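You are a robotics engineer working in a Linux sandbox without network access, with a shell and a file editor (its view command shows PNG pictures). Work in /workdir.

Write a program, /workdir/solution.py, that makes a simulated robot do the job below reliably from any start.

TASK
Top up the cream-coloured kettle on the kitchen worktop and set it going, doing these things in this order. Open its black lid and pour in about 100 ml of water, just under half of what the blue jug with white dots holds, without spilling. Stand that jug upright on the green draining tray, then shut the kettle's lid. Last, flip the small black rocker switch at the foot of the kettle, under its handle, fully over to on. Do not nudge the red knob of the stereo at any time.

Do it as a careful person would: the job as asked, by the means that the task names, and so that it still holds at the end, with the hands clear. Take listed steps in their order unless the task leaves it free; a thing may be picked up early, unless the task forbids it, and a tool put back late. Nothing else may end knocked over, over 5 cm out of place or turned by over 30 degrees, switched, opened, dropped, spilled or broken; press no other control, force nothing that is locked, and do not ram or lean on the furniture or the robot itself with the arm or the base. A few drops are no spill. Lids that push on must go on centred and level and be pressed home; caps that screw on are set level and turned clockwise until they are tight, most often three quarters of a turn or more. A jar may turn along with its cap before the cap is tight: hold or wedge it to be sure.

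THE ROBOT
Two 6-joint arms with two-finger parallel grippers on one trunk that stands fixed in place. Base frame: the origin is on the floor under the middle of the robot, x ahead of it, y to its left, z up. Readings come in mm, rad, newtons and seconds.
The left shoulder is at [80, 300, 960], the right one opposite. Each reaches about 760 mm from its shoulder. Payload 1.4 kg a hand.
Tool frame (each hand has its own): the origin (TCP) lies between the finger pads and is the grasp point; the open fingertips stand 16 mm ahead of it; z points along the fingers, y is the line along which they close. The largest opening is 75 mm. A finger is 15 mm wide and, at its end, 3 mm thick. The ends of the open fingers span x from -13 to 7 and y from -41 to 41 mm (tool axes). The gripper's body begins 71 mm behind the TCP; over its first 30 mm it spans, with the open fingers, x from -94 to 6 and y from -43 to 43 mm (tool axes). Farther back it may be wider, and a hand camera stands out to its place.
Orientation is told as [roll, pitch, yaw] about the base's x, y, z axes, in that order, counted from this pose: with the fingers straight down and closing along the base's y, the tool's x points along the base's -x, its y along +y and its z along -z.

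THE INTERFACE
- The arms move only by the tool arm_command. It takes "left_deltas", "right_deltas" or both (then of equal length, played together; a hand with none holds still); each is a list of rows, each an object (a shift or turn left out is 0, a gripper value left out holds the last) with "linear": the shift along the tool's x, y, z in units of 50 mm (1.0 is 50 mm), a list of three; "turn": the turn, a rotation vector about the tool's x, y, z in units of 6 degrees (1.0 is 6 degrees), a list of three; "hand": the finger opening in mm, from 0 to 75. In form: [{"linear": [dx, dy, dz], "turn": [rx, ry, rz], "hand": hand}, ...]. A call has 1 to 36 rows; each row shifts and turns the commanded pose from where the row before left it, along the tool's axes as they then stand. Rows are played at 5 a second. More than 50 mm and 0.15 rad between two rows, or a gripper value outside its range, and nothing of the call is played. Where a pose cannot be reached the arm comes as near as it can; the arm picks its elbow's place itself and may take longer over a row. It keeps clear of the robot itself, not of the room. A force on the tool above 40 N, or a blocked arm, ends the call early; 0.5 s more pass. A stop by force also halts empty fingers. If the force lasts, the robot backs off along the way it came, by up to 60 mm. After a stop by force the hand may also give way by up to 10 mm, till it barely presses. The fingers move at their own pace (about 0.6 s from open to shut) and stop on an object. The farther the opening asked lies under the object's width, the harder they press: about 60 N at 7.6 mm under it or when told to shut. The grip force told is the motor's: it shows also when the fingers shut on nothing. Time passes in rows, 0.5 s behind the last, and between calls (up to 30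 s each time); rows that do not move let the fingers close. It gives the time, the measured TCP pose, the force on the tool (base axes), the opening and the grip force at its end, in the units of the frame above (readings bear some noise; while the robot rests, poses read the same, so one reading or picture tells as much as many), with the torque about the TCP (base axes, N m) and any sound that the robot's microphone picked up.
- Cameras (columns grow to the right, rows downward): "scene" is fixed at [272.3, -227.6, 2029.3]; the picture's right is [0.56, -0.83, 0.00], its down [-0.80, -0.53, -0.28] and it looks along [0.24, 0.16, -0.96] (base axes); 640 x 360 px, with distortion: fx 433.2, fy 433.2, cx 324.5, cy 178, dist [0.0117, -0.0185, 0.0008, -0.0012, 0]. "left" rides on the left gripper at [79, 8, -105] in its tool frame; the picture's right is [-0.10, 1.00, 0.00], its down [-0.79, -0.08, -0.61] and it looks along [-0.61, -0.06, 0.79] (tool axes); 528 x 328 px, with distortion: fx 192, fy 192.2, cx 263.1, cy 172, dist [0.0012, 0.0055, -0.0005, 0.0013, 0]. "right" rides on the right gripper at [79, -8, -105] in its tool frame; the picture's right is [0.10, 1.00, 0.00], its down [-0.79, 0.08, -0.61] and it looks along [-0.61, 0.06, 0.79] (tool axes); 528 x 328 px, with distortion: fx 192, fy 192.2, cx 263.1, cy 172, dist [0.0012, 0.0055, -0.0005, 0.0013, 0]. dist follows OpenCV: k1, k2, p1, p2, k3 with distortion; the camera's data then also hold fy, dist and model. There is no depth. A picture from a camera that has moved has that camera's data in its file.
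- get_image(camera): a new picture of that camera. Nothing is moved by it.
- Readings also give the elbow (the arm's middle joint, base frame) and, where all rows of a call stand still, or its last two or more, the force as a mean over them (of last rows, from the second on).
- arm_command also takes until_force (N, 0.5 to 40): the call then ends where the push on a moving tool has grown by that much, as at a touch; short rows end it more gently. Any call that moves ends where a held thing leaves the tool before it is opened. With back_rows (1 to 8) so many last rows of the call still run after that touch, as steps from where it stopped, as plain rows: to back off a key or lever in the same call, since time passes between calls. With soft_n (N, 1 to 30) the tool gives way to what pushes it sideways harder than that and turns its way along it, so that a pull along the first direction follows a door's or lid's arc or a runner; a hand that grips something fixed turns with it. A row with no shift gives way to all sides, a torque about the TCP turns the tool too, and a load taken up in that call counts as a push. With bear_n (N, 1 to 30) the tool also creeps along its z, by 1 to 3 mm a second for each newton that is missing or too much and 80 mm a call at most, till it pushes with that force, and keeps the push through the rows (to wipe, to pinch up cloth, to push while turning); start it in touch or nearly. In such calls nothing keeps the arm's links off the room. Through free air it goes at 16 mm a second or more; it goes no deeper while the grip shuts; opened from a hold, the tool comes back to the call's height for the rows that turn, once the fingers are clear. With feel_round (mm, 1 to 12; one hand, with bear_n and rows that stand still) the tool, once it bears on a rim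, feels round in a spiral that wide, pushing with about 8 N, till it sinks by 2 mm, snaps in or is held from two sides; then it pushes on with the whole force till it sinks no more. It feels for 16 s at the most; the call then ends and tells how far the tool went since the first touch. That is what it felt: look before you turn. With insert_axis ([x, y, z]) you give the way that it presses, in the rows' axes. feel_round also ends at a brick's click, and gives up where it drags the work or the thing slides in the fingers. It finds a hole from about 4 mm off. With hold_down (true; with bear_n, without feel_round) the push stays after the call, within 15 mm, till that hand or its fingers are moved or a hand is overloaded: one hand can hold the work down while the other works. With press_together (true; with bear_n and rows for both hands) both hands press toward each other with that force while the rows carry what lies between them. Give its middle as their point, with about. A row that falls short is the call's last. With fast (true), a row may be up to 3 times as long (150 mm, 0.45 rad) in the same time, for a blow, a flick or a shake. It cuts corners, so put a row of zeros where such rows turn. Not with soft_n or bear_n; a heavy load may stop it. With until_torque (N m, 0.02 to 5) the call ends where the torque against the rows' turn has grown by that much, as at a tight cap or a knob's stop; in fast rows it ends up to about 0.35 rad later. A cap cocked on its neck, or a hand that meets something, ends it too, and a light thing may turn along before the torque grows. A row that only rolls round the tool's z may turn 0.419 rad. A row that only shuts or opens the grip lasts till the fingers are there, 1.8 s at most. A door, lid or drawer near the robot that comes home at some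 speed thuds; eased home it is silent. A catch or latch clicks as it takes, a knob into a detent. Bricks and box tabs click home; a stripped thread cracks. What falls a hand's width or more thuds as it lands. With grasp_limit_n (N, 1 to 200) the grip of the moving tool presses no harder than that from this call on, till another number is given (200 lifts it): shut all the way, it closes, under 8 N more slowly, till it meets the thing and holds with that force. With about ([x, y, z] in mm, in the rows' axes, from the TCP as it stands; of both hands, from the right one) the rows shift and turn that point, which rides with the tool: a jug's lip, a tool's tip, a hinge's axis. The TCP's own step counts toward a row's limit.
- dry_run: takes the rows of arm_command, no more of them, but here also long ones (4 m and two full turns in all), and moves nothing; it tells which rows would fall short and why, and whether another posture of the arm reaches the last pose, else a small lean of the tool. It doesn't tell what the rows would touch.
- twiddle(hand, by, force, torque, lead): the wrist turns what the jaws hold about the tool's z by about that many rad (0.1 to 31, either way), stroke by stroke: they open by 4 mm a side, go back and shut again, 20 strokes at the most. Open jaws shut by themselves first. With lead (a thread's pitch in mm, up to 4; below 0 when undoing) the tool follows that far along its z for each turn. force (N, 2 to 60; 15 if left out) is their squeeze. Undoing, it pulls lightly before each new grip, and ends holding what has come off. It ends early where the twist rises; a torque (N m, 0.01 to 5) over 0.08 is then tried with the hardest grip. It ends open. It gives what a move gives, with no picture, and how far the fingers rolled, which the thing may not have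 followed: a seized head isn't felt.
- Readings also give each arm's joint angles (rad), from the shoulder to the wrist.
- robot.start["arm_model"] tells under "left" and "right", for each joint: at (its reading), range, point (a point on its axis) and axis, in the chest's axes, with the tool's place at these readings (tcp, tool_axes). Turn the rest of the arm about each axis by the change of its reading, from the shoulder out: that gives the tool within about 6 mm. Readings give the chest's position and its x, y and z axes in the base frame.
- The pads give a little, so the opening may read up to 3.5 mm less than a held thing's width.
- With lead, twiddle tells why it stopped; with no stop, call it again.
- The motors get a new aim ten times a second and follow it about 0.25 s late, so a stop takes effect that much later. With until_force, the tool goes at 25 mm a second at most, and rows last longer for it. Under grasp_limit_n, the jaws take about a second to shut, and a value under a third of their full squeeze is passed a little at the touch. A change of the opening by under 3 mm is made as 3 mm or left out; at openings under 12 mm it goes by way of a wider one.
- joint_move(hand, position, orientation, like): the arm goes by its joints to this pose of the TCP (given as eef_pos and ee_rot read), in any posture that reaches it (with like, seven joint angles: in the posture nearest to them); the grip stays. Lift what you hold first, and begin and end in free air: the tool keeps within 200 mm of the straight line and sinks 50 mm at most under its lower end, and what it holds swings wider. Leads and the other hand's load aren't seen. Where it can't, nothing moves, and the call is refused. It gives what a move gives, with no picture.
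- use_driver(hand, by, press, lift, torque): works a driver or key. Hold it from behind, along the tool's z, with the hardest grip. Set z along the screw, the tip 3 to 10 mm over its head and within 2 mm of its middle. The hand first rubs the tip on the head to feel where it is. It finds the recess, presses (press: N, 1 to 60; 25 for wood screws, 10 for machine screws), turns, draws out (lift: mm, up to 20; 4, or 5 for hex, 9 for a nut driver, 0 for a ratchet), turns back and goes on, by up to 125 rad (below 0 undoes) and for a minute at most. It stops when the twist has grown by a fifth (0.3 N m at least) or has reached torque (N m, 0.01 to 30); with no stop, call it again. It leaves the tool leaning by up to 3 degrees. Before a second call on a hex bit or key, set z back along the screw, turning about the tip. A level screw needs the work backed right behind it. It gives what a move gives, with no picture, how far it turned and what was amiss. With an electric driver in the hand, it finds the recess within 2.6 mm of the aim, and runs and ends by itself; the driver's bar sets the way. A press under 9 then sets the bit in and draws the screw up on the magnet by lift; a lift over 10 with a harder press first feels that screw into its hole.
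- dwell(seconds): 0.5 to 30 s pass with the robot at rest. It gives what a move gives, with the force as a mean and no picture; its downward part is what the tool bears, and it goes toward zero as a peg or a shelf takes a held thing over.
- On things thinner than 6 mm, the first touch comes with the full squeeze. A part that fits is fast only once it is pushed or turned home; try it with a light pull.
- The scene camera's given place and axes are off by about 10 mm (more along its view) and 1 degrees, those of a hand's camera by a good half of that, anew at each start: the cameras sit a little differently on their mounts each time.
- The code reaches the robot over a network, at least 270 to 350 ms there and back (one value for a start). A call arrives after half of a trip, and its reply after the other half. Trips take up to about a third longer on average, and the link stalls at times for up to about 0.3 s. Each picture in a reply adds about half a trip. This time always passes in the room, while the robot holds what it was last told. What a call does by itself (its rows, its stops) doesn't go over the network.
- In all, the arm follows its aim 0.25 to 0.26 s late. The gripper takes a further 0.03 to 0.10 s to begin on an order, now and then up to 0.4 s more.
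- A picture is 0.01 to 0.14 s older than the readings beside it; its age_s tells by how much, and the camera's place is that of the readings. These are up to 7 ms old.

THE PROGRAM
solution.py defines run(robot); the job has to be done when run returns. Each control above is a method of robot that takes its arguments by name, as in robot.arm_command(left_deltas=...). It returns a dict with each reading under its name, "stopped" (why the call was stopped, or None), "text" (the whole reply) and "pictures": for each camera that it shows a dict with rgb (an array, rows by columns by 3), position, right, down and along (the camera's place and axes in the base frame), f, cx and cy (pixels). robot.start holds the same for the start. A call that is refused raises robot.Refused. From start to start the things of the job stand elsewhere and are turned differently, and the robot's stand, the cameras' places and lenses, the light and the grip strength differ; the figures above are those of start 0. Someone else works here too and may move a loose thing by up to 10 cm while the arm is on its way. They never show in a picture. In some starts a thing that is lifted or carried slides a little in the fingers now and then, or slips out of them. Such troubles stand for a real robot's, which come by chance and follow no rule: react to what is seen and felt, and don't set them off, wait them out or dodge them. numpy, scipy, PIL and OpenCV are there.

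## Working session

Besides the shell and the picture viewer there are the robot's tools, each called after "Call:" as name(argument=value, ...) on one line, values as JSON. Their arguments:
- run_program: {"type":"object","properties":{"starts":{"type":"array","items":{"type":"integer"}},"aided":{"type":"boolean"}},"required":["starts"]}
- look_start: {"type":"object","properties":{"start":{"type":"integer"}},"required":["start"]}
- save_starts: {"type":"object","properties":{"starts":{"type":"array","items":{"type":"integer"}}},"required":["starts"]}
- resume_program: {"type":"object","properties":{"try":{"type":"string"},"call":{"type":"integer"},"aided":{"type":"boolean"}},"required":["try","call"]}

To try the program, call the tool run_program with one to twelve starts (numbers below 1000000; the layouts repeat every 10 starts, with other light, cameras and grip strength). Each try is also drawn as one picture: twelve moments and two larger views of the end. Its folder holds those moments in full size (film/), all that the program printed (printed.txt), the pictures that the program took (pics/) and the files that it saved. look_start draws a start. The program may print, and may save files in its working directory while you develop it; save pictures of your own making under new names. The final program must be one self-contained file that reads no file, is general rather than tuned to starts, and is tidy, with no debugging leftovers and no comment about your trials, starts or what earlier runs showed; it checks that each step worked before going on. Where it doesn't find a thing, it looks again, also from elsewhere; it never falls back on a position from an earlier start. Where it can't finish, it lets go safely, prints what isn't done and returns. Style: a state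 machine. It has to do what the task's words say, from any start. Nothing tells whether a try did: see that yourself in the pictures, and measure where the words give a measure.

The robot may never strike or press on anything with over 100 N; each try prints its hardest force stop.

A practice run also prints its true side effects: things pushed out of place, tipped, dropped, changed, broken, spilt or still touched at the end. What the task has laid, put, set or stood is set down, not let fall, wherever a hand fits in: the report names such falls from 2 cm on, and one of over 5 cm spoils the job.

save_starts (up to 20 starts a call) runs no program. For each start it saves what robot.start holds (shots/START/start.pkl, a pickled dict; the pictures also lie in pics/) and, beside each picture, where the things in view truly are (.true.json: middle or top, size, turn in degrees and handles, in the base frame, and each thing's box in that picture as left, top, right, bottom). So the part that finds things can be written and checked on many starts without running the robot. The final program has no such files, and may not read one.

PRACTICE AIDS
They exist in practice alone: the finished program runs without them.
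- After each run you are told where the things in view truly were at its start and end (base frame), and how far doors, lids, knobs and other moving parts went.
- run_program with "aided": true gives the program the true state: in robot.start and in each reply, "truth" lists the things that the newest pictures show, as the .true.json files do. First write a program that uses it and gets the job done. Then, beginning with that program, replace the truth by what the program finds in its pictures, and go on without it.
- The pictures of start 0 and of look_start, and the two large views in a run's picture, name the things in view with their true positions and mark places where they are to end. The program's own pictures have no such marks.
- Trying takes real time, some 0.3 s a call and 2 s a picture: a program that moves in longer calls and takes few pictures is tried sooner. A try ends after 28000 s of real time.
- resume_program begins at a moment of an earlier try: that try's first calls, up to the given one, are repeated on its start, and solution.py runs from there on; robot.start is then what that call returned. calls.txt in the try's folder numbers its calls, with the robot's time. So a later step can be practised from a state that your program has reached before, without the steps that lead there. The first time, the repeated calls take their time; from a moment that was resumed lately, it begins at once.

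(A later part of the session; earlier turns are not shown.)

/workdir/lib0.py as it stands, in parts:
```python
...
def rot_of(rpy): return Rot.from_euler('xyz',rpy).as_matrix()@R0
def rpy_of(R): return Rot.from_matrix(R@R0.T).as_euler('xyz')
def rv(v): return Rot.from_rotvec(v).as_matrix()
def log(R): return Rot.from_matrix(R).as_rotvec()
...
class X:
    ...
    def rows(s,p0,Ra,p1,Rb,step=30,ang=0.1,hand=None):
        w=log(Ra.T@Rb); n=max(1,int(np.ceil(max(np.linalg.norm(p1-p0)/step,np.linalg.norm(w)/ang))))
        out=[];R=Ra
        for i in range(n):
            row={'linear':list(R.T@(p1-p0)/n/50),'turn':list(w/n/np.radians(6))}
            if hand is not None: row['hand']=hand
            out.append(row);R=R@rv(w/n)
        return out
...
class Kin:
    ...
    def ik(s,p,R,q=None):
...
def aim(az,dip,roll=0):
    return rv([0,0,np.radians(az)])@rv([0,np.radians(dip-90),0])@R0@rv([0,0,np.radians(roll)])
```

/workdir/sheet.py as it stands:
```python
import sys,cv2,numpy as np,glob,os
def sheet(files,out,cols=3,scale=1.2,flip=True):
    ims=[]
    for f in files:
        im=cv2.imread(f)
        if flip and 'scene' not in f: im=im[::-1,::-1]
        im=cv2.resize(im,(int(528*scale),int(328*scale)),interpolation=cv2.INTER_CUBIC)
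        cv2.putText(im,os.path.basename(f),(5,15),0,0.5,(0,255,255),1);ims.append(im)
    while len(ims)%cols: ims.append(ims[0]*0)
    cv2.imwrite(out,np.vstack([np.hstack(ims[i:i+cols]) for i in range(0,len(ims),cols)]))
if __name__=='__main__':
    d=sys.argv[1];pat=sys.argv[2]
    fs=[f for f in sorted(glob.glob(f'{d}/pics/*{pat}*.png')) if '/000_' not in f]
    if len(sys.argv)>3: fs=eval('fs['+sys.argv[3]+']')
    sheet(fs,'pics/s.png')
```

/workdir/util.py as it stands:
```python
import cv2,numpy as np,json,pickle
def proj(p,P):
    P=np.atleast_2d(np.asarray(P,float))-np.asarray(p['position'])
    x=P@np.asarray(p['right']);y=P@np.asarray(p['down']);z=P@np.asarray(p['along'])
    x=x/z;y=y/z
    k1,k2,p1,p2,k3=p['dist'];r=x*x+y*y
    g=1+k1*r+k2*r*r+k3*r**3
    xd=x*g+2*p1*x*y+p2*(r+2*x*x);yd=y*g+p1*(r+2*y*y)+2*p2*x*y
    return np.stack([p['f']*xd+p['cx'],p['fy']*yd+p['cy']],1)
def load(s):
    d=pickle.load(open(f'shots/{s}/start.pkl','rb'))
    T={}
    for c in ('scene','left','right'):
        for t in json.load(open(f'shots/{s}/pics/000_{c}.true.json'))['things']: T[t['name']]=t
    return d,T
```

View /workdir/pics/s.png

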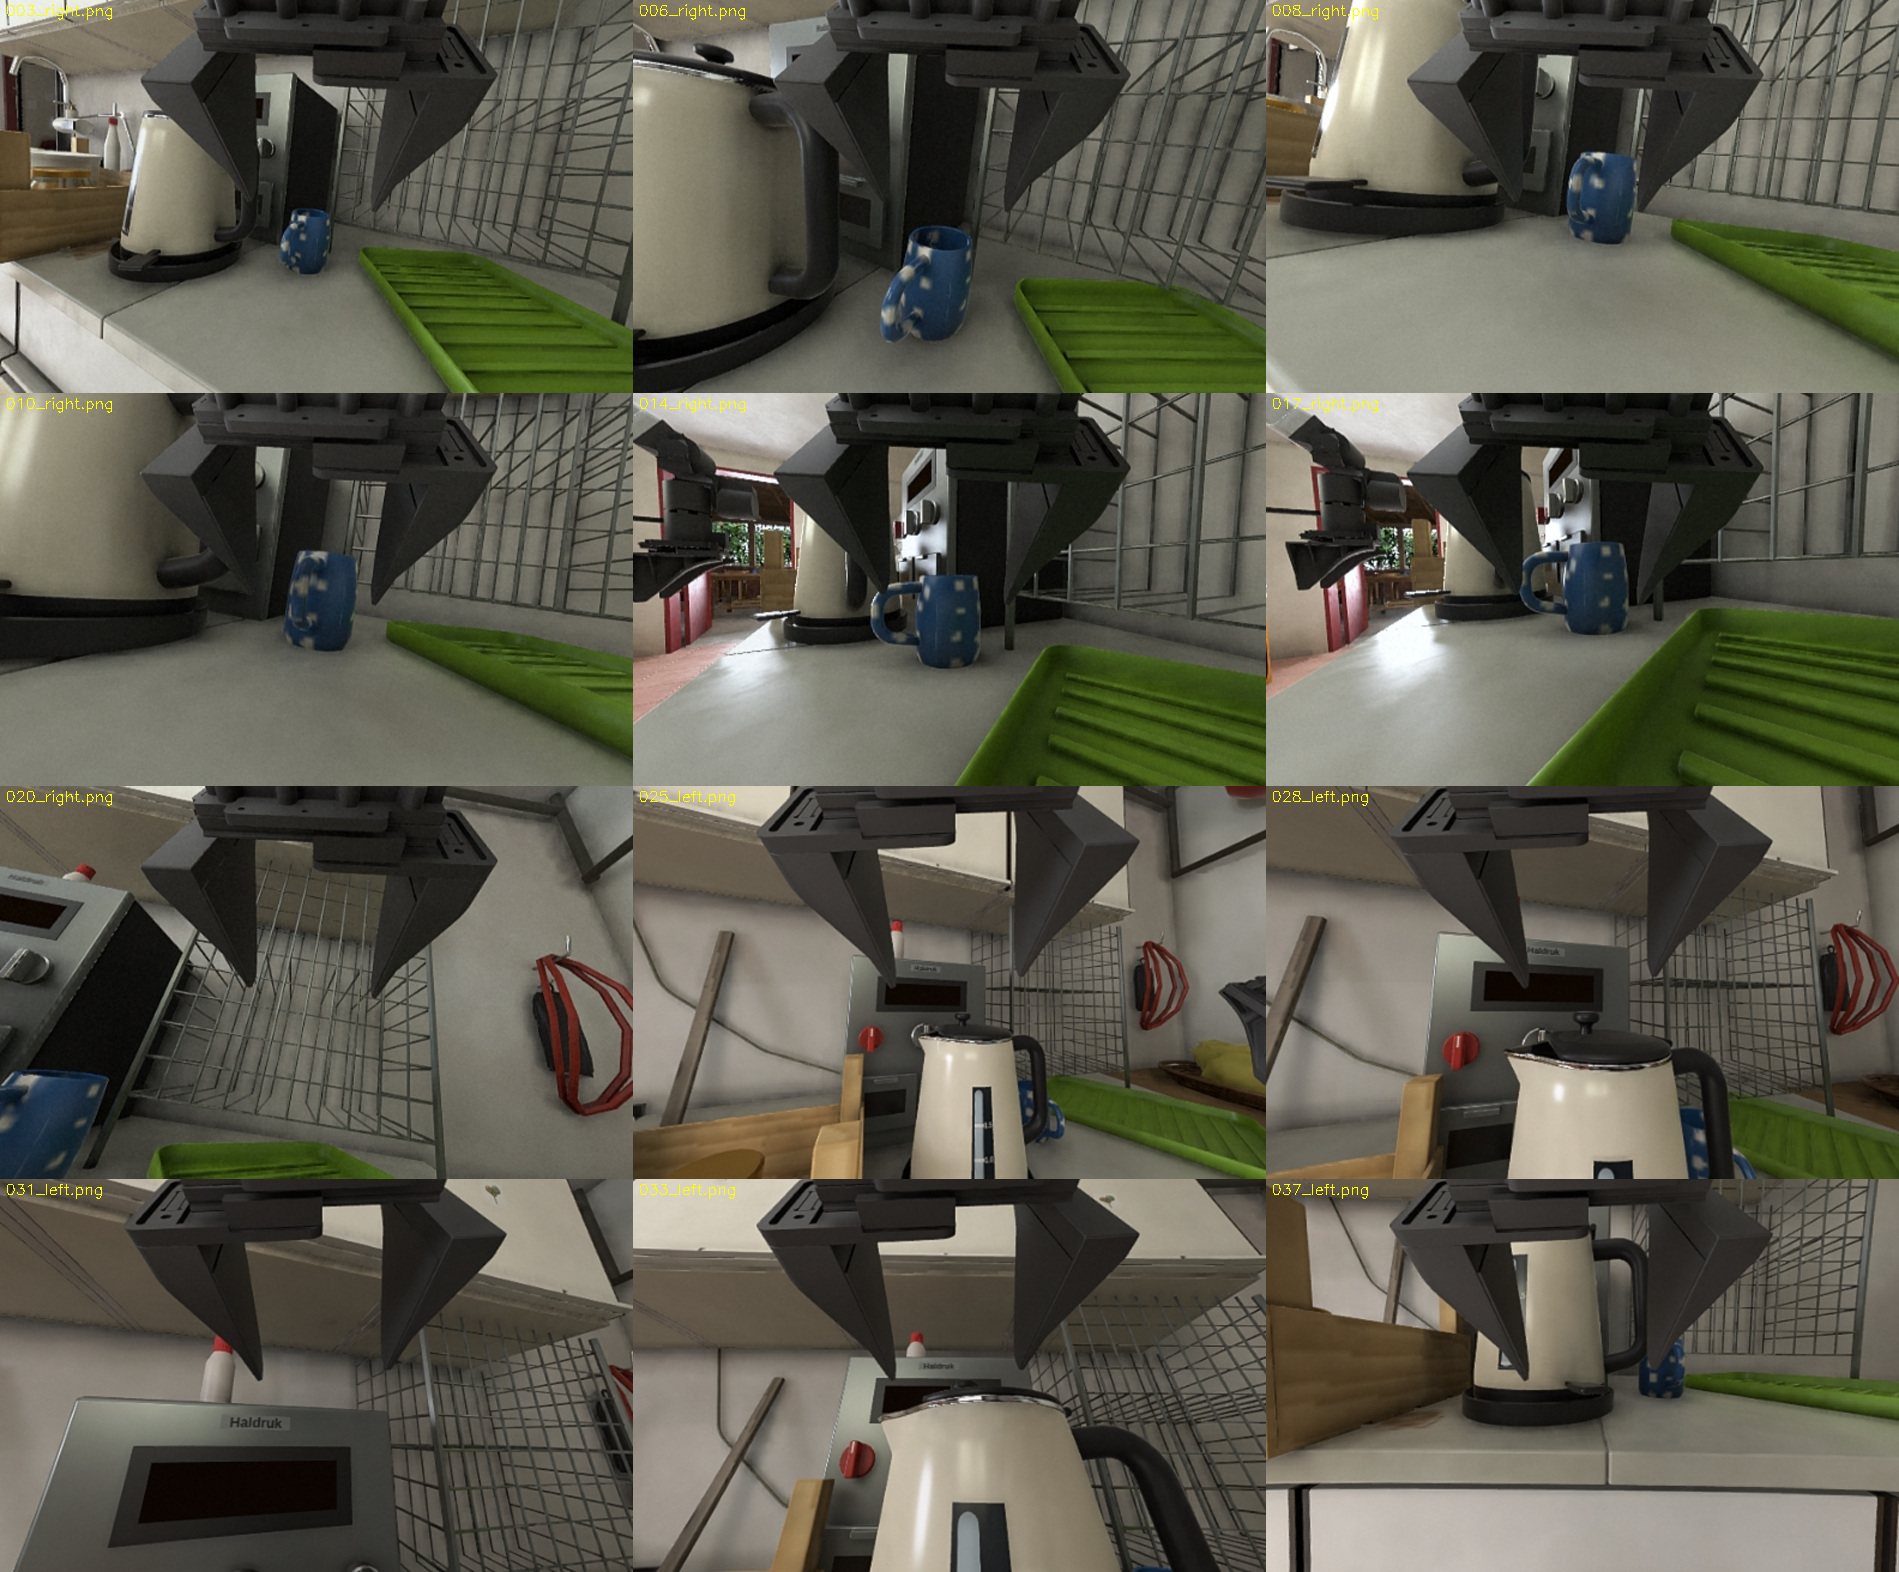

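```bash
cd /workdir; cat >> sheet.py <<'E'
def crop(f,cx,cy,w,h,z,flip=True):
    im=cv2.imread(f)
    if flip and 'scene' not in f: im=im[::-1,::-1]
    im=cv2.copyMakeBorder(im,200,200,200,200,0)
    return cv2.resize(im[cy+200-h//2:cy+200+h//2,cx+200-w//2:cx+200+w//2],None,fx=z,fy=z,interpolation=cv2.INTER_CUBIC)
E
python3 - <<'E'
from sheet import *
d='runs/004_start0/pics/'
a=[crop(d+'014_right.png',245,190,120,100,5),crop(d+'006_right.png',245,235,120,100,5),crop(d+'010_right.png',270,175,120,100,5)]
b=[crop(d+'028_left.png',285,215,120,100,5),crop(d+'037_left.png',275,175,120,100,5),crop(d+'008_right.png',60,160,120,100,5)]
im=np.vstack([np.hstack(a),np.hstack(b)])
cv2.imwrite('pics/z.png',(255*(im/255.)**0.7).astype(np.uint8))
import pickle
L=pickle.load(open('runs/004_start0/log.pkl','rb'))
print([t for t in L[2][2]['truth'] if 'jug' in t['name']])
E
```

```text
[{'name': 'coffee bean jug', 'centre': [676.0, -60.0, 875.0], 'size': [120.0, 68.0, 90.0], 'yaw': 180.0, 'tilt': 0, 'foot_top_z': [830.0, 920.0], 'handles': [[624.0, -60.0, 884.0]]}]
```

View /workdir/pics/z.png

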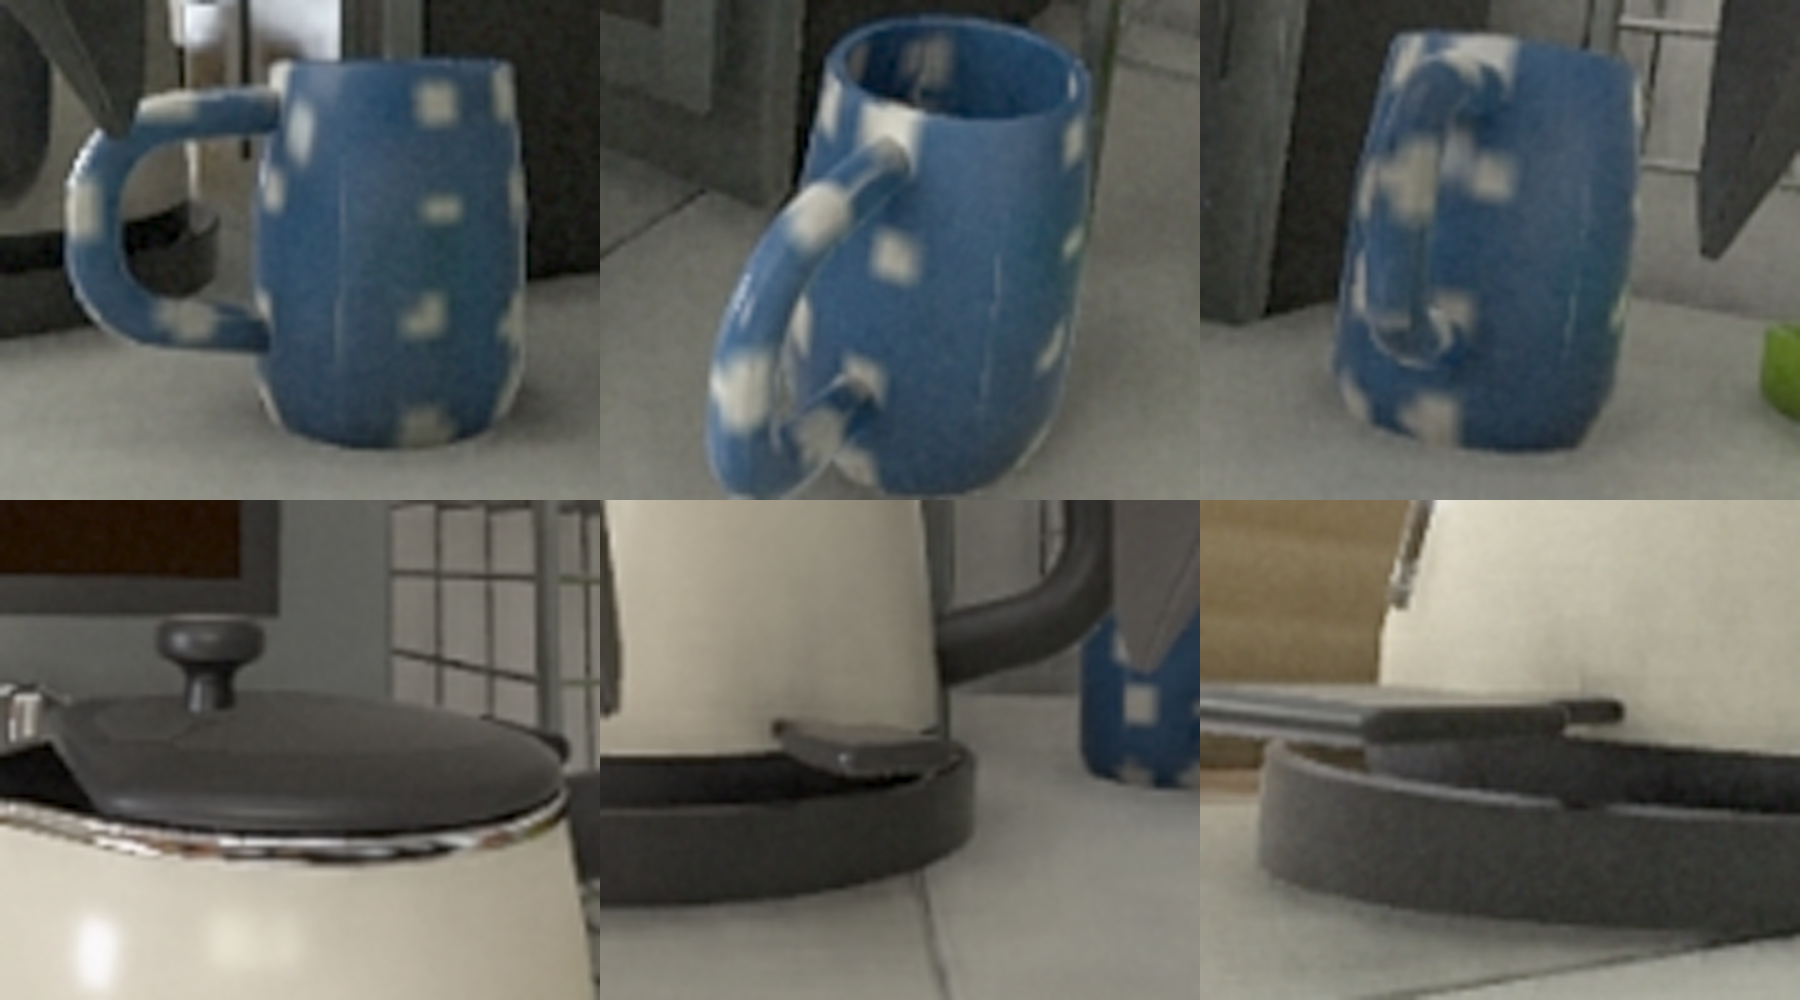

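```bash
cd /workdir; cat >> util.py <<'E'
from scipy.spatial.transform import Rotation as Rot
from scipy.optimize import least_squares
def corners(t):
    s=np.array(t['size'])/2;c=np.array([[a,b,d] for a in(-1,1) for b in(-1,1) for d in(-1,1)])*s
    return Rot.from_euler('z',t['yaw'],degrees=True).apply(c)+t['centre']
def moved(p,x):
    q=dict(p);R=Rot.from_rotvec(x[:3]).as_matrix()
    for k in('right','down','along'):q[k]=R@np.asarray(p[k])
    q['position']=np.asarray(p['position'])+x[3:]
    return q
def truecam(p,truth,verbose=False):
    ts=[t for t in truth if 'size' in t and 'box' in t and not t.get('tilt')]
    ts=[t for t in ts if ((corners(t)-p['position'])@p['along']).min()>40]
    H,W=p['rgb'].shape[:2]
    def res(x):
        q=moved(p,x);o=[]
        for t in ts:
            u=proj(q,corners(t));b=np.array(t['box'],float);e=np.r_[u.min(0),u.max(0)]-b
            ok=(np.abs(b-[W/2,H/2,W/2,H/2])<[W*.55,H*.7,W*.55,H*.7])
            o+=list(e*ok)
        return np.r_[o,x[3:]/30]
    r=least_squares(res,np.zeros(6),loss='soft_l1',x_scale=[.01]*3+[3]*3)
    if verbose: print([t['name'] for t in ts],np.round(r.fun,1))
    return r.x,np.sqrt((r.fun[:-3]**2).mean()) if ts else 99,len(ts)
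E
python3 - <<'E'
from util import *
np.set_printoptions(precision=1,suppress=True,linewidth=200)
L=pickle.load(open('runs/004_start0/log.pkl','rb'))
for n,c,r in L:
    p=r['pictures'][c]
    x,e,k=truecam(p,r['truth'],n=='a')
    print(n,c,p['position'],'rot',np.degrees(x[:3]),'pos',x[3:],round(e,2),k)
for s in range(8):
    d,T=load(s)
    for c in('scene',):
        tr=json.load(open(f'shots/{s}/pics/000_{c}.true.json'))['things']
        x,e,k=truecam(d['pictures'][c],tr)
        print(s,c,'rot',np.degrees(x[:3]),'pos',x[3:],round(e,2),k)
E
```

```text
[] [0. 0. 0.]
a right [ 355.3 -203.  1007.8] rot [0. 0. 0.] pos [0. 0. 0.] 99 0
b right [ 498.3 -142.5 1018.6] rot [0. 0. 0.] pos [0. 0. 0.] 99 0
c right [ 447.6 -133.4  898.5] rot [0. 0. 0.] pos [0. 0. 0.] 99 0
d right [ 460.2 -101.3  898.1] rot [0. 0. 0.] pos [0. 0. 0.] 99 0
d scene [ 272.3 -227.6 2029.3] rot [0. 0. 0.] pos [0. 0. 0.] 99 0
e right [ 602.3 -285.6  966.2] rot [0. 0. 0.] pos [0. 0. 0.] 99 0
e right [ 599.2 -281.1  919.9] rot [0. 0. 0.] pos [0. 0. 0.] 99 0
e scene [ 272.3 -227.6 2029.3] rot [0. 0. 0.] pos [0. 0. 0.] 99 0
e right [ 438.6 -260.3  963.6] rot [0. 0. 0.] pos [0. 0. 0.] 99 0
e left [ 297.9  272.9 1102.1] rot [0. 0. 0.] pos [0. 0. 0.] 99 0
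f left [ 413.7  194.3 1093. ] rot [0. 0. 0.] pos [0. 0. 0.] 99 0
g scene [ 272.3 -227.6 2029.3] rot [0. 0. 0.] pos [0. 0. 0.] 99 0
f left [ 519.   169.3 1147.5] rot [0. 0. 0.] pos [0. 0. 0.] 99 0
f left [ 424.6  150.3 1010.1] rot [0. 0. 0.] pos [0. 0. 0.] 99 0
h left [318.8  69.9 907.9] rot [0. 0. 0.] pos [0. 0. 0.] 99 0
i scene [ 272.3 -227.6 2029.3] rot [0. 0. 0.] pos [0. 0. 0.] 99 0
0 scene rot [0.  0.8 0.8] pos [-8.6 -6.8 12.4] 9.79 9
1 scene rot [-0.3 -1.5 -0.1] pos [-12.3  -7.5  64.3] 10.32 7
2 scene rot [11.7 -0.2  0.9] pos [ -12.1 -270.    77. ] 16.72 7
3 scene rot [10.2  1.   4.2] pos [  10.8 -223.2   95.1] 17.15 9
4 scene rot [ 3.3 -0.7  0.5] pos [ -14.6 -113.1   24.4] 6.88 9
5 scene rot [ 2.6  2.3 -0.1] pos [ 50.5 -39.8  39.4] 9.86 9
6 scene rot [1.2 6.5 1.3] pos [145.1 -40.8  95.5] 11.02 9
7 scene rot [-1.7  1.6  0.8] pos [38.2 42.2 67.3] 10.38 9
```

```bash
cd /workdir; python3 - <<'E'
from util import *
np.set_printoptions(precision=1,suppress=True,linewidth=200)
for s in (0,5):
  d,T=load(s)
  for c in ('scene','right'):
    p=d['pictures'][c]
    for t in json.load(open(f'shots/{s}/pics/000_{c}.true.json'))['things']:
        if 'size' in t:
            u=proj(p,corners(t));print(s,c,t['name'],t['box'],np.r_[u.min(0),u.max(0)]-t['box'])
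L=pickle.load(open('runs/004_start0/log.pkl','rb'))
print(L[2][2]['truth'][:3]); print(L[2][2]['pictures']['right'].keys())
E
```

```text
0 scene coffee bean jug [349, 118, 379, 158] [-16.5   1.5  -1.4  18.2]
0 scene kettle [264, 78, 337, 154] [-24.3  -8.6  11.   30.4]
0 scene draining tray [398, 127, 497, 271] [-7.3  5.5 -4.7  5.2]
0 scene honey jar [196, 77, 229, 108] [-13.2  -2.   -1.7  15.2]
0 scene honey jar lid [193, 68, 221, 94] [-10.    6.3  -2.6  14. ]
0 scene low crate [93, -5, 278, 144] [-9.4 -7.2 -6.5 10.4]
0 scene kettle base [265, 110, 327, 160] [-18.4 -12.1   5.2  19.7]
0 scene cream tub [158, 36, 205, 75] [-17.2 -12.7  -3.7  14.9]
0 scene cream tub cap [146, 13, 198, 58] [-7.2  8.2 -6.6 13.4]
0 right coffee bean jug [357, 292, 417, 346] [-11.  -26.7  38.8  10.9]
0 right kettle [447, 275, 553, 352] [ -49.5  -24.3 2329.8 1157.7]
0 right draining tray [63, 185, 298, 292] [ -7.1 -12.3  30.3  37.7]Traceback (most recent call last):
  File "<stdin>", line 9, in <module>
KeyError: 'box'
```

```bash
cd /workdir; cat > lib0b.py <<'E'
class Y:
    def __init__(s,robot):
        s.robot=robot; s.r=robot.start; s.log=[]
        s.K={h:Kin(robot.start,h) for h in('left','right')} if 'arm_model' in robot.start else pickle.loads(KINS)
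    def pose(s,h): return np.array(s.r[h+'_eef_pos'],float),rot_of(s.r[h+'_ee_rot'])
    def path(s,h,poses,step=25,ang=0.08,hand=None,hold=0,say=True,**kw):
        p0,Ra=s.pose(h);rows=[]
        for p1,Rb in poses:
            p1=np.array(p1,float);Rb=Ra if Rb is None else Rb
            rows+=X.rows(None,p0,Ra,p1,Rb,step,ang,hand);p0,Ra=p1,Rb
        rows+=[{} if hand is None else {'hand':hand}]*hold
        for i in range(0,len(rows),36):
            s.r=s.robot.arm_command(**{h+'_deltas':rows[i:i+36]},**kw)
            if s.r['stopped']: break
        q,Q=s.pose(h)
        extra=[l for l in s.r['text'].split('\n') if not l.startswith(('left','right','chest','t:'))]
        if say: print(h,'t',s.r['t'],'to',p0,'err',q-p0,'rot',np.degrees(log(Q@Ra.T)),'F',s.r[h+'_ft_force'],'op',s.r[h+'_opening'],s.r[h+'_gripper_force'],'stop',s.r['stopped'],extra)
        return s.r
    def go(s,h,p,R=None,n=1,**kw):
        if R is None: R=s.pose(h)[1]
        for i in range(n): s.path(h,[(p,R)],**kw)
    def grip(s,h,w,**kw): s.path(h,[],hand=w,hold=4,**kw)
    def pic(s,c,name=''):
        r=s.robot.get_image(camera=c); s.log.append((name,c,r,{k:v for k,v in s.r.items() if k!='pictures'}))
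        pickle.dump(s.log,open('log.pkl','wb'))
        s.T={**getattr(s,'T',{}),**{t['name']:t for t in r.get('truth',[])}}
        return r
    def tell(s,*names):
        s.pic('scene')
        for n in names: print('   ',n,{k:v for k,v in s.T[n].items() if k in('now','centre','yaw','tilt')})
E
cat > e1.py <<'E'
def run(robot):
    x=Y(robot); x.pic('scene')
    L=x.T['kettle lid'];kn=np.array(L['handles'][0]);pv=np.array(L['pivot'])
    x.go('left',[306,300,1000],aim(0,70))
    x.go('left',[420,220,1120],aim(-20,30))
    for i in range(8):
        p,R=x.pose('left');x.go('left',p+[1.5,0,0])
    R=aim(-10,18)
    x.go('left',kn-60*R[:,2]+[0,0,10],R,hand=55);x.pic('left')
    x.go('left',kn+[0,0,1],R,n=2,step=10);x.pic('left')
    x.grip('left',0,grasp_limit_n=25);x.pic('left')
    p0,Ra=x.pose('left')
    def at(a):
        Q=rv([np.radians(a),0,0]);return pv+Q@(p0-pv),Q@Ra
    for a0,a1 in((0,20),(20,45),(45,65),(65,80)):
        x.path('left',[at(a) for a in np.linspace(a0,a1,6)[1:]]);x.pic('left');x.tell('kettle lid','kettle')
    x.grip('left',55);x.tell('kettle lid','kettle')
    p,R=x.pose('left');x.go('left',p-80*R[:,2]);x.pic('left');x.tell('kettle lid','kettle')
    x.go('left',[480,200,1170],aim(-25,40));x.pic('left');x.tell('kettle lid','kettle')
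E
cat lib0.py lib0b.py e1.py > solution.py
```

```text
(no output)
```

Call:
run_program(starts=[0], aided=true)

```text
start 0: the program ran to its end; ended at 47 s after 38 calls; force stops 0; side effects: none; picture: runs/005_start0/film.png
truly, at the start (base frame, mm): kettle lid middle [611.0, 117.0, 1045.0], turned to -0.0 degrees (shut 0.0, open 82.0); coffee bean jug middle [676.0, -60.0, 875.0], turned 180.0 degrees; kettle middle [610.0, 89.0, 944.0], turned -90.0 degrees; draining tray middle [685.0, -338.0, 842.0], turned -58.0 degrees; kettle switch middle [513.0, 65.0, 868.0], turned to -0.0 degrees (shut 0.0, open 14.0); stereo power knob middle [727.0, 255.0, 1020.0], turned to 0.0 degrees (shut 0.0, open 70.0); honey jar middle [560.0, 380.0, 883.0], turned -120.0 degrees; honey jar lid middle [560.0, 380.0, 936.0], turned -120.0 degrees; far kitchen drawer middle [657.0, -360.0, 725.0], slid to 0.0 (shut 0.0, open 343.0); low crate middle [585.0, 470.0, 915.0], turned -90.0 degrees; kettle base middle [610.0, 120.0, 841.0], turned -90.0 degrees; cream tub middle [610.0, 540.0, 897.0], turned -140.0 degrees; cream tub cap middle [610.0, 540.0, 957.0], turned -140.0 degrees; near kitchen drawer middle [657.0, 480.0, 725.0], slid to 0.0 (shut 0.0, open 343.0); near cassette flap middle [731.0, 225.0, 911.0], turned to -0.0 degrees (shut 0.0, open 38.0)
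truly, at the end (base frame, mm): kettle lid middle [610.0, 64.0, 1102.0], turned to 81.9 degrees (shut 0.0, open 82.0); coffee bean jug middle [676.0, -60.0, 875.0], turned 180.0 degrees; kettle middle [610.0, 86.0, 944.0], turned -91.0 degrees; draining tray middle [685.0, -338.0, 842.0], turned -58.0 degrees; kettle switch middle [513.0, 63.0, 868.0], turned to 0.0 degrees (shut 0.0, open 14.0); stereo power knob middle [727.0, 255.0, 1020.0], turned to 0.0 degrees (shut 0.0, open 70.0); stereo volume knob middle [727.0, 160.0, 1020.0], turned to 0.0 degrees (shut 0.0, open 240.0); honey jar lid middle [560.0, 380.0, 936.0], turned -120.0 degrees; far kitchen drawer middle [657.0, -360.0, 725.0], slid to 0.0 (shut 0.0, open 343.0); stereo tuning knob middle [727.0, 65.0, 1020.0], turned to 0.0 degrees (shut 0.0, open 270.0); honey jar middle [560.0, 380.0, 883.0], turned -120.0 degrees; glue bottle middle [830.0, 210.0, 1215.0], turned 180.0 degrees; near cassette flap middle [731.0, 225.0, 911.0], turned to -0.0 degrees (shut 0.0, open 38.0); kettle base middle [610.0, 120.0, 841.0], turned -90.0 degrees; far cassette flap middle [731.0, 95.0, 911.0], turned to -0.0 degrees (shut 0.0, open 38.0); low crate middle [585.0, 470.0, 915.0], turned -90.0 degrees
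truly, parts that move: kettle lid turns from 0 (shut) to 82 (open) degrees: -0 at the start, -0 to 82 on the way, 81.9 at the end; kettle switch turns from 0 (shut) to 14 (open) degrees: -0 at the start, -0 to -0 on the way, 0 at the end; stereo power knob turns from 0 (shut) to 70 (open) degrees: 0 at the start, 0 to 0 on the way, 0 at the end; far kitchen drawer slides from 0 (shut) to 343 (open) mm: 0 at the start, 0 to 0 on the way, 0 at the end; near kitchen drawer slides from 0 (shut) to 343 (open) mm: 0 at the start, 0 to 0 on the way, 0 at the end; near cassette flap turns from 0 (shut) to 38 (open) degrees: -0 at the start, -0 to -0 on the way, -0 at the end; stereo volume knob turns from 0 (shut) to 240 (open) degrees: 0 at the start, 0 to 0 on the way, 0 at the end; stereo tuning knob turns from 0 (shut) to 270 (open) degrees: 0 at the start, 0 to 0 on the way, 0 at the end
6 1122.2] err [-0.4 -0.3 -0.6] rot [-0.   0.1 -0. ] F [-4.2, 1.2, -4.0] op 74.9 0.0 stop None []
left t 13.9 to [ 428.2  220.3 1121.6] err [1.  0.  0.2] rot [0. 0. 0.] F [-5.0, 0.0, -4.5] op 74.9 0.1 stop None []
left t 16.0 to [ 553.8  142.9 1096.5] err [0.1 0.1 4.7] rot [ 0.2 -0.5 -0.6] F [-7.5, 3.2, -3.6] op 54.9 0.1 stop None []
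left t 18.7 to [ 610.  133. 1069.] err [-0.7 -0.8  1.5] rot [ 0.1 -0.2  0.2] F [-5.6, 2.3, -1.4] op 54.9 0.1 stop None []
left t 19.7 to [ 610.  133. 1069.] err [-0.1 -0.4  1.9] rot [-0.  -0.3  0.1] F [-4.8, 2.3, -2.3] op 54.9 0.0 stop None []
left t 23.5 to [ 609.9  132.6 1070.9] err [2.5 0.5 1.6] rot [-0.3 -0.1  0.3] F [-3.7, 1.1, -1.2] op 22.8 21.7 stop None []
left t 26.0 to [ 612.4  119.2 1096.5] err [-1.   0.4  1.2] rot [-0.9  0.2  0. ] F [-1.0, 0.9, 0.3] op 22.8 21.2 stop None []
    kettle lid {'centre': [611.0, 113.0, 1064.0], 'now': 19.0}
    kettle {'centre': [610.0, 89.0, 944.0], 'yaw': -90.0, 'tilt': 0}
left t 30.0 to [ 612.4   91.7 1117.5] err [-1.4  1.1  4.6] rot [ 0.1 -0.5 -0.1] F [-10.8, 6.7, -3.4] op 22.8 21.0 stop None []
    kettle lid {'centre': [611.0, 99.0, 1086.0], 'now': 45.4}
    kettle {'centre': [610.0, 88.0, 944.0], 'yaw': -90.0, 'tilt': 0}
left t 33.0 to [ 612.4   64.8 1124.7] err [-1.1 -0.1  6. ] rot [-0.4 -0.7  0.3] F [-10.5, 6.8, -2.0] op 22.8 21.4 stop None []
    kettle lid {'centre': [612.0, 82.0, 1097.0], 'now': 65.2}
    kettle {'centre': [611.0, 88.0, 944.0], 'yaw': -89.0, 'tilt': 0}
left t 35.9 to [ 612.4   44.  1123.7] err [-1.3 -1.   6.5] rot [-0.4 -0.9 -0.2] F [-11.2, 8.0, -1.3] op 22.8 21.8 stop None []
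    kettle lid {'centre': [612.0, 67.0, 1102.0], 'now': 80.6}
    kettle {'centre': [611.0, 88.0, 944.0], 'yaw': -89.0, 'tilt': 0}
left t 38.7 to [ 611.1   43.  1130.2] err [  3.   -0.1 -11.7] rot [0.9 1.  0.1] F [-2.7, 1.9, -0.3] op 54.9 0.1 stop None []
    kettle lid {'centre': [612.0, 66.0, 1102.0], 'now': 82.0}
    kettle {'centre': [611.0, 88.0, 944.0], 'yaw': -89.0, 'tilt': 0}
left t 40.8 to [ 538.9   21.4 1135.3] err [  7.2  -3.7 -16.4] rot [ 0.8  1.6 -0.6] F [5.7, -7.3, 2.6] op 54.9 0.0 stop None []
    kettle lid {'centre': [610.0, 64.0, 1102.0], 'now': 81.9}
    kettle {'centre': [610.0, 86.0, 944.0], 'yaw': -91.0, 'tilt': 0}
left t 46.0 to [ 480.  200. 1170.] err [-1.   2.4 -0.1] rot [ 0.2 -0.1  0.3] F [0.0, -0.6, -2.2] op 54.9 0.0 stop None []
    kettle lid {'centre': [610.0, 64.0, 1102.0], 'now': 81.9}
    kettle {'centre': [610.0, 86.0, 944.0], 'yaw': -91.0, 'tilt': 0}
```

```bash
cd /workdir; head -11 runs/005_start0/printed.txt; python3 sheet.py runs/005_start0 left
```

```text
left t 2.4 to [ 306.  300. 1000.] err [-2.1  0.4 -4. ] rot [0.3 0.7 0.1] F [-0.9, -0.2, -1.7] op 74.9 0.2 stop None []
left t 5.4 to [ 420.  220. 1120.] err [-2.5  1.8  0.4] rot [-0.1  0.4  0.6] F [-2.7, 0.9, -5.1] op 74.9 0.0 stop None []
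left t 6.4 to [ 419.   221.8 1120.4] err [-0.7 -0.5  1.8] rot [-0.1 -0.2 -0.1] F [-2.9, 0.5, -3.2] op 74.9 0.0 stop None []
left t 7.5 to [ 419.8  221.3 1122.2] err [ 0.   0.1 -0.2] rot [0. 0. 0.] F [-2.6, -0.3, -3.4] op 74.9 0.2 stop None []
left t 8.6 to [ 421.3  221.4 1122. ] err [ 0.2 -0.1  0.2] rot [0. 0. 0.] F [-3.1, 0.4, -2.4] op 74.9 0.0 stop None []
left t 9.7 to [ 423.   221.3 1122.2] err [-0.1 -0.2  1.1] rot [-0.  -0.1 -0.1] F [-3.4, -0.4, -1.4] op 74.9 0.1 stop None []
left t 10.8 to [ 424.4  221.1 1123.3] err [-0.4  0.3 -0.7] rot [ 0.   0.1 -0. ] F [-2.9, 0.3, -3.0] op 74.9 0.1 stop None []
left t 11.8 to [ 425.5  221.4 1122.6] err [ 0.1 -0.8 -0.4] rot [-0.  -0.1 -0.1] F [-2.7, -0.8, -1.3] op 74.9 0.2 stop None []
left t 12.8 to [ 427.1  220.6 1122.2] err [-0.4 -0.3 -0.6] rot [-0.   0.1 -0. ] F [-4.2, 1.2, -4.0] op 74.9 0.0 stop None []
left t 13.9 to [ 428.2  220.3 1121.6] err [1.  0.  0.2] rot [0. 0. 0.] F [-5.0, 0.0, -4.5] op 74.9 0.1 stop None []
left t 16.0 to [ 553.8  142.9 1096.5] err [0.1 0.1 4.7] rot [ 0.2 -0.5 -0.6] F [-7.5, 3.2, -3.6] op 54.9 0.1 stop None []
```

View /workdir/pics/s.png

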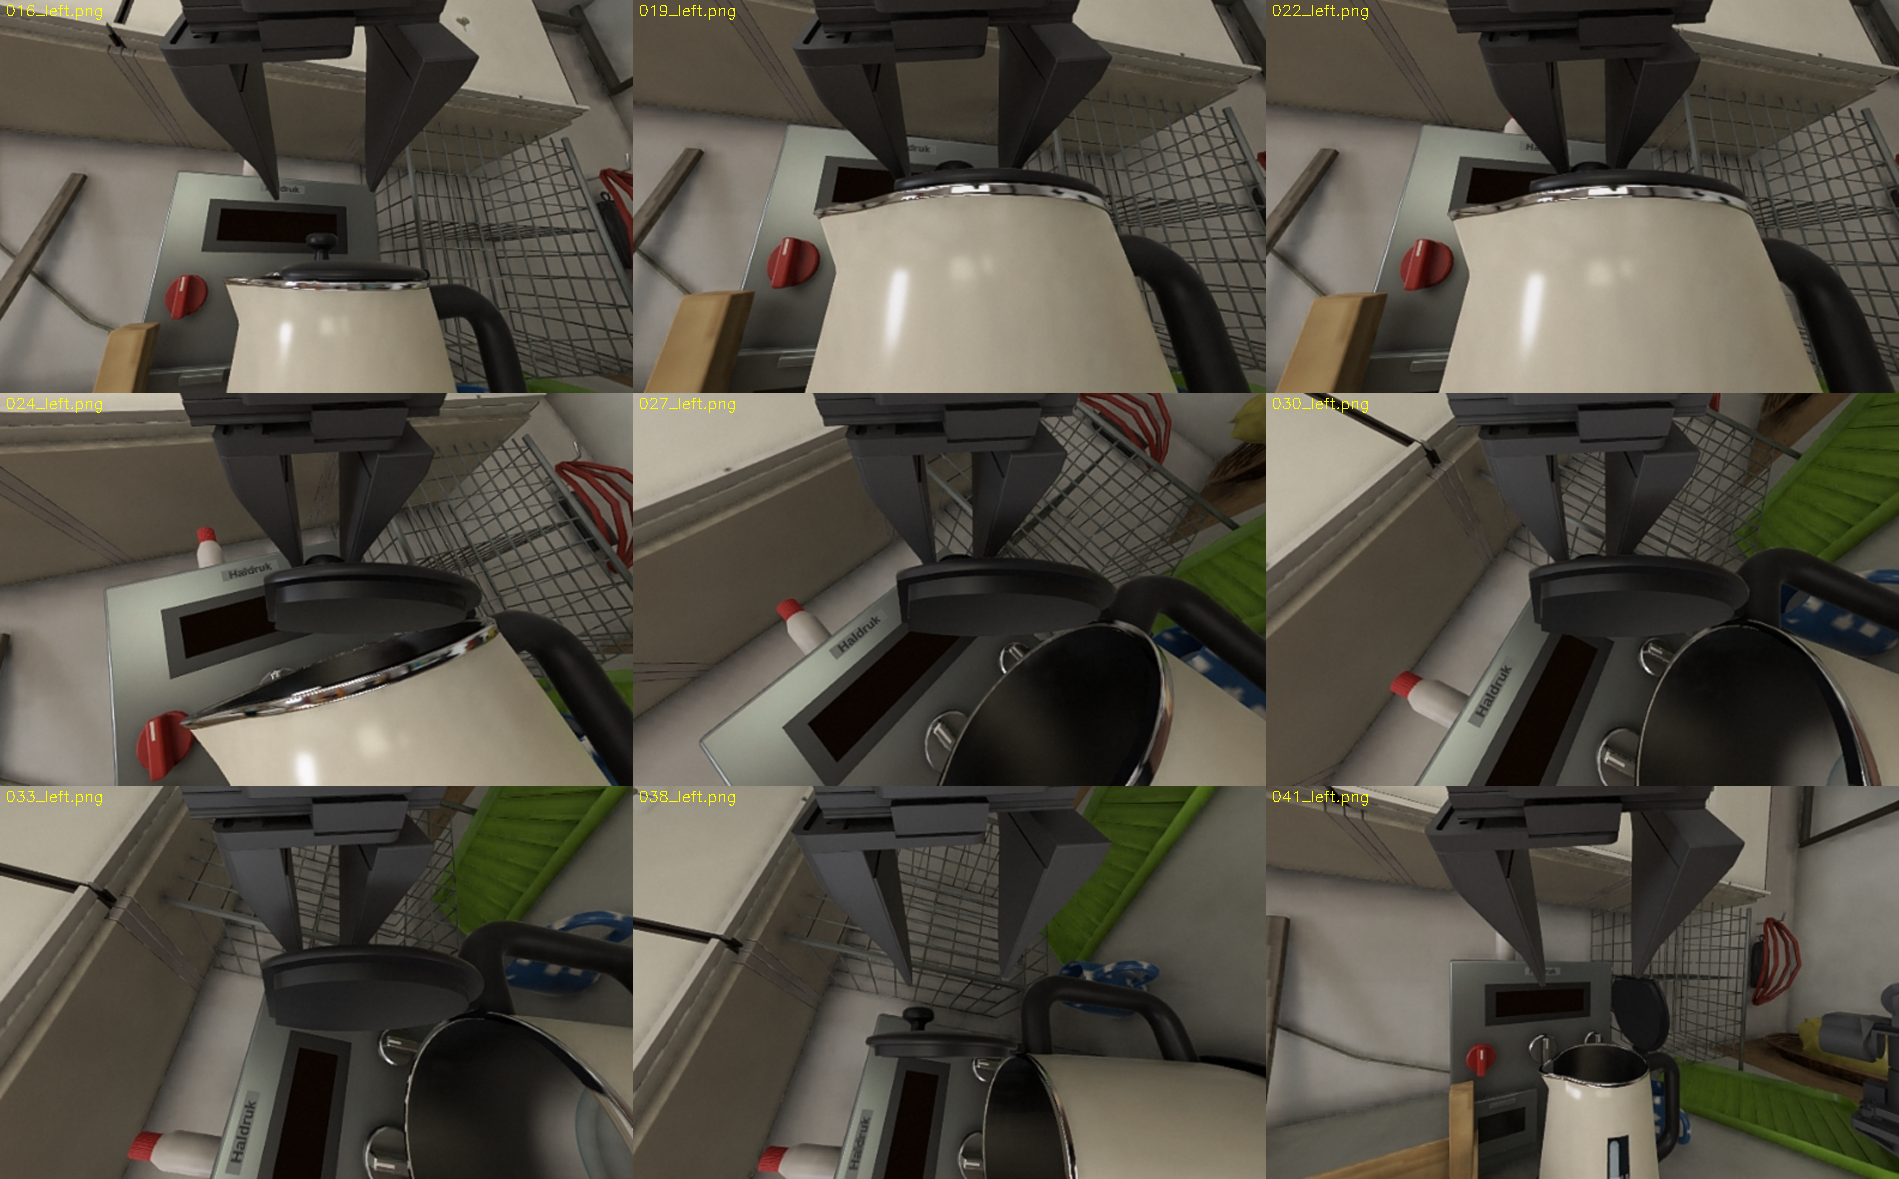

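```bash
cd /workdir; cat > lib0b.py <<'E'
class Y:
    def __init__(s,robot):
        s.robot=robot; s.r=robot.start; s.log=[]
        s.K={h:Kin(robot.start,h) for h in('left','right')} if 'arm_model' in robot.start else None
        s.cmd={h:s.pose(h) for h in('left','right')}
    def pose(s,h): return np.array(s.r[h+'_eef_pos'],float),rot_of(s.r[h+'_ee_rot'])
    def path(s,h,poses,step=25,ang=0.08,hand=None,hold=0,say=True,**kw):
        p0,Ra=s.cmd[h];rows=[]
        for p1,Rb in poses:
            p1=np.array(p1,float);Rb=Ra if Rb is None else Rb
            rows+=X.rows(None,p0,Ra,p1,Rb,step,ang,hand);p0,Ra=p1,Rb
        rows+=[{} if hand is None else {'hand':hand}]*hold
        for i in range(0,len(rows),36):
            s.r=s.robot.arm_command(**{h+'_deltas':rows[i:i+36]},**kw)
            if s.r['stopped']: break
        q,Q=s.pose(h)
        s.cmd[h]=(q,Q) if s.r['stopped'] or np.linalg.norm(q-p0)>25 else (p0,Ra)
        extra=[l for l in s.r['text'].split('\n') if not l.startswith(('left','right','chest','t:'))]
        if say: print(h,'t',s.r['t'],'to',p0,'err',q-p0,'rot',np.degrees(log(Q@Ra.T)),'F',s.r[h+'_ft_force'],'op',s.r[h+'_opening'],s.r[h+'_gripper_force'],'stop',s.r['stopped'],extra)
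        return s.r
    def go(s,h,p,R=None,n=1,**kw):
        if R is None: R=s.cmd[h][1]
        p=np.array(p,float)
        s.path(h,[(p,R)],**kw)
        for i in range(n-1):
            q,Q=s.pose(h);c,C=s.cmd[h]
            s.path(h,[(c+p-q,R@Q.T@C)],**kw)
    def grip(s,h,w,**kw): s.path(h,[],hand=w,hold=4,**kw)
    def pic(s,c,name=''):
        r=s.robot.get_image(camera=c); s.log.append((name,c,r,{k:v for k,v in s.r.items() if k!='pictures'}))
        pickle.dump(s.log,open('log.pkl','wb'))
        s.T={**getattr(s,'T',{}),**{t['name']:t for t in r.get('truth',[])}}
        return r
    def tell(s,*names):
        s.pic('scene')
        for n in names: print('   ',n,{k:v for k,v in s.T[n].items() if k in('now','centre','yaw','tilt')})
E
cat > t2.py <<'E'
from lib0 import *
from util import *
d,T=load(0)
K=Kin(d,'left')
cam=dict(d['pictures']['left'])
p0=np.array(d['left_eef_pos']);Rr=rot_of(d['left_ee_rot'])
cp=Rr.T@(cam['position']-p0);CA=Rr.T@np.stack([cam['right'],cam['down'],cam['along']],1)
rim=np.array([570,0,960.])
out=[]
rng=np.random.default_rng(0)
for i in range(6000):
    R=aim(rng.uniform(-80,0),rng.uniform(30,80),rng.uniform(-110,110))
    el=np.radians(rng.uniform(55,70));az=np.radians(rng.uniform(60,170));dist=rng.uniform(120,170)
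    c=rim+dist*np.array([np.cos(el)*np.cos(az),np.cos(el)*np.sin(az),np.sin(el)])
    p=c-R@cp
    v=(R@CA).T@(rim-c);u=v[:2]/v[2]
    if v[2]<0 or abs(u[0])>.6 or u[1]<-.55 or u[1]>-.25: continue
    if np.linalg.norm(p-rim)<70: continue
    q,e=K.ik(p,R)
    if e<1: out.append((dist,np.degrees(el),np.degrees(az),p,np.degrees(rpy_of(R)),u,q))
for o in sorted(out,key=lambda o:o[0])[:12]: print(*o)
E
python3 t2.py
```

```text
122.28400272745297 67.1999872576066 119.21347627747767 [548.5 -61.4 990.2] [  52.6    9.5 -139.2] [-0.5 -0.4] [ 0.7  0.6  1.5  0.2  1.5 -1.8]
122.63902418436705 57.97935761698151 132.58862130774656 [ 579.6  -56.6 1004.3] [  56.6   -3.6 -108.2] [-0.5 -0.4] [ 0.7  0.8  1.1  0.3  1.9 -1.3]
123.99148337316046 57.63252015337461 64.92287434538525 [ 544.7  -48.3 1012.2] [  42.5  -19.4 -148.9] [-0.5 -0.5] [ 0.5  0.8  0.8  1.   1.  -1.8]
126.9338357612047 65.0150617691035 101.43549771286334 [ 567.1  -57.3 1002.7] [  40.4   -8.9 -120.3] [-0.4 -0.5] [ 0.7  0.9  0.7  0.9  1.6 -1.4]
128.05021874219565 65.1316395010748 134.55817954100849 [534.4 -57.5 985.8] [  50.2   13.8 -141. ] [-0.5 -0.4] [ 0.7  0.5  1.5  0.2  1.6 -1.9]
129.3627203754584 63.71930452072465 153.89037470306664 [554.5 -66.6 988.6] [  49.     9.6 -117.5] [-0.4 -0.5] [ 0.8  0.8  1.1  0.5  1.9 -1.5]
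132.35686987761073 66.76704640997617 63.01922905633581 [ 540.   -49.  1008.5] [  44.    -5.8 -157.3] [-0.5 -0.4] [ 0.6  0.7  1.   0.8  1.1 -2. ]
132.99910736444573 69.00391602563306 119.50431737604829 [542.4 -54.6 994.1] [  38.9    2.1 -130.9] [-0.4 -0.5] [ 0.7  0.7  1.   0.7  1.6 -1.6]
134.0260267571337 62.42770531214322 95.22602713829299 [ 538.2  -46.4 1008.3] [  57.1    4.8 -152.6] [-0.6 -0.3] [ 0.6  0.5  1.6  0.1  1.2 -1.9]
134.10696609133632 60.93515579077475 163.06709971626736 [ 616.1   31.8 1003.5] [-41.   -0.3  50.4] [ 0.3 -0.5] [0.3 1.  0.5 1.  1.3 1.3]
137.25799700432452 58.4136206430396 165.24274775699953 [ 561.9  -71.4 1002.5] [  58.7   10.  -107.8] [-0.5 -0.5] [ 0.8  0.8  1.1  0.3  2.1 -1.4]
138.23285177490317 61.75808574021965 63.601424091235785 [ 547.1  -42.2 1014.7] [  35.6  -15.  -146.1] [-0.4 -0.5] [ 0.6  1.   0.2  1.3  1.1 -1.8]
```

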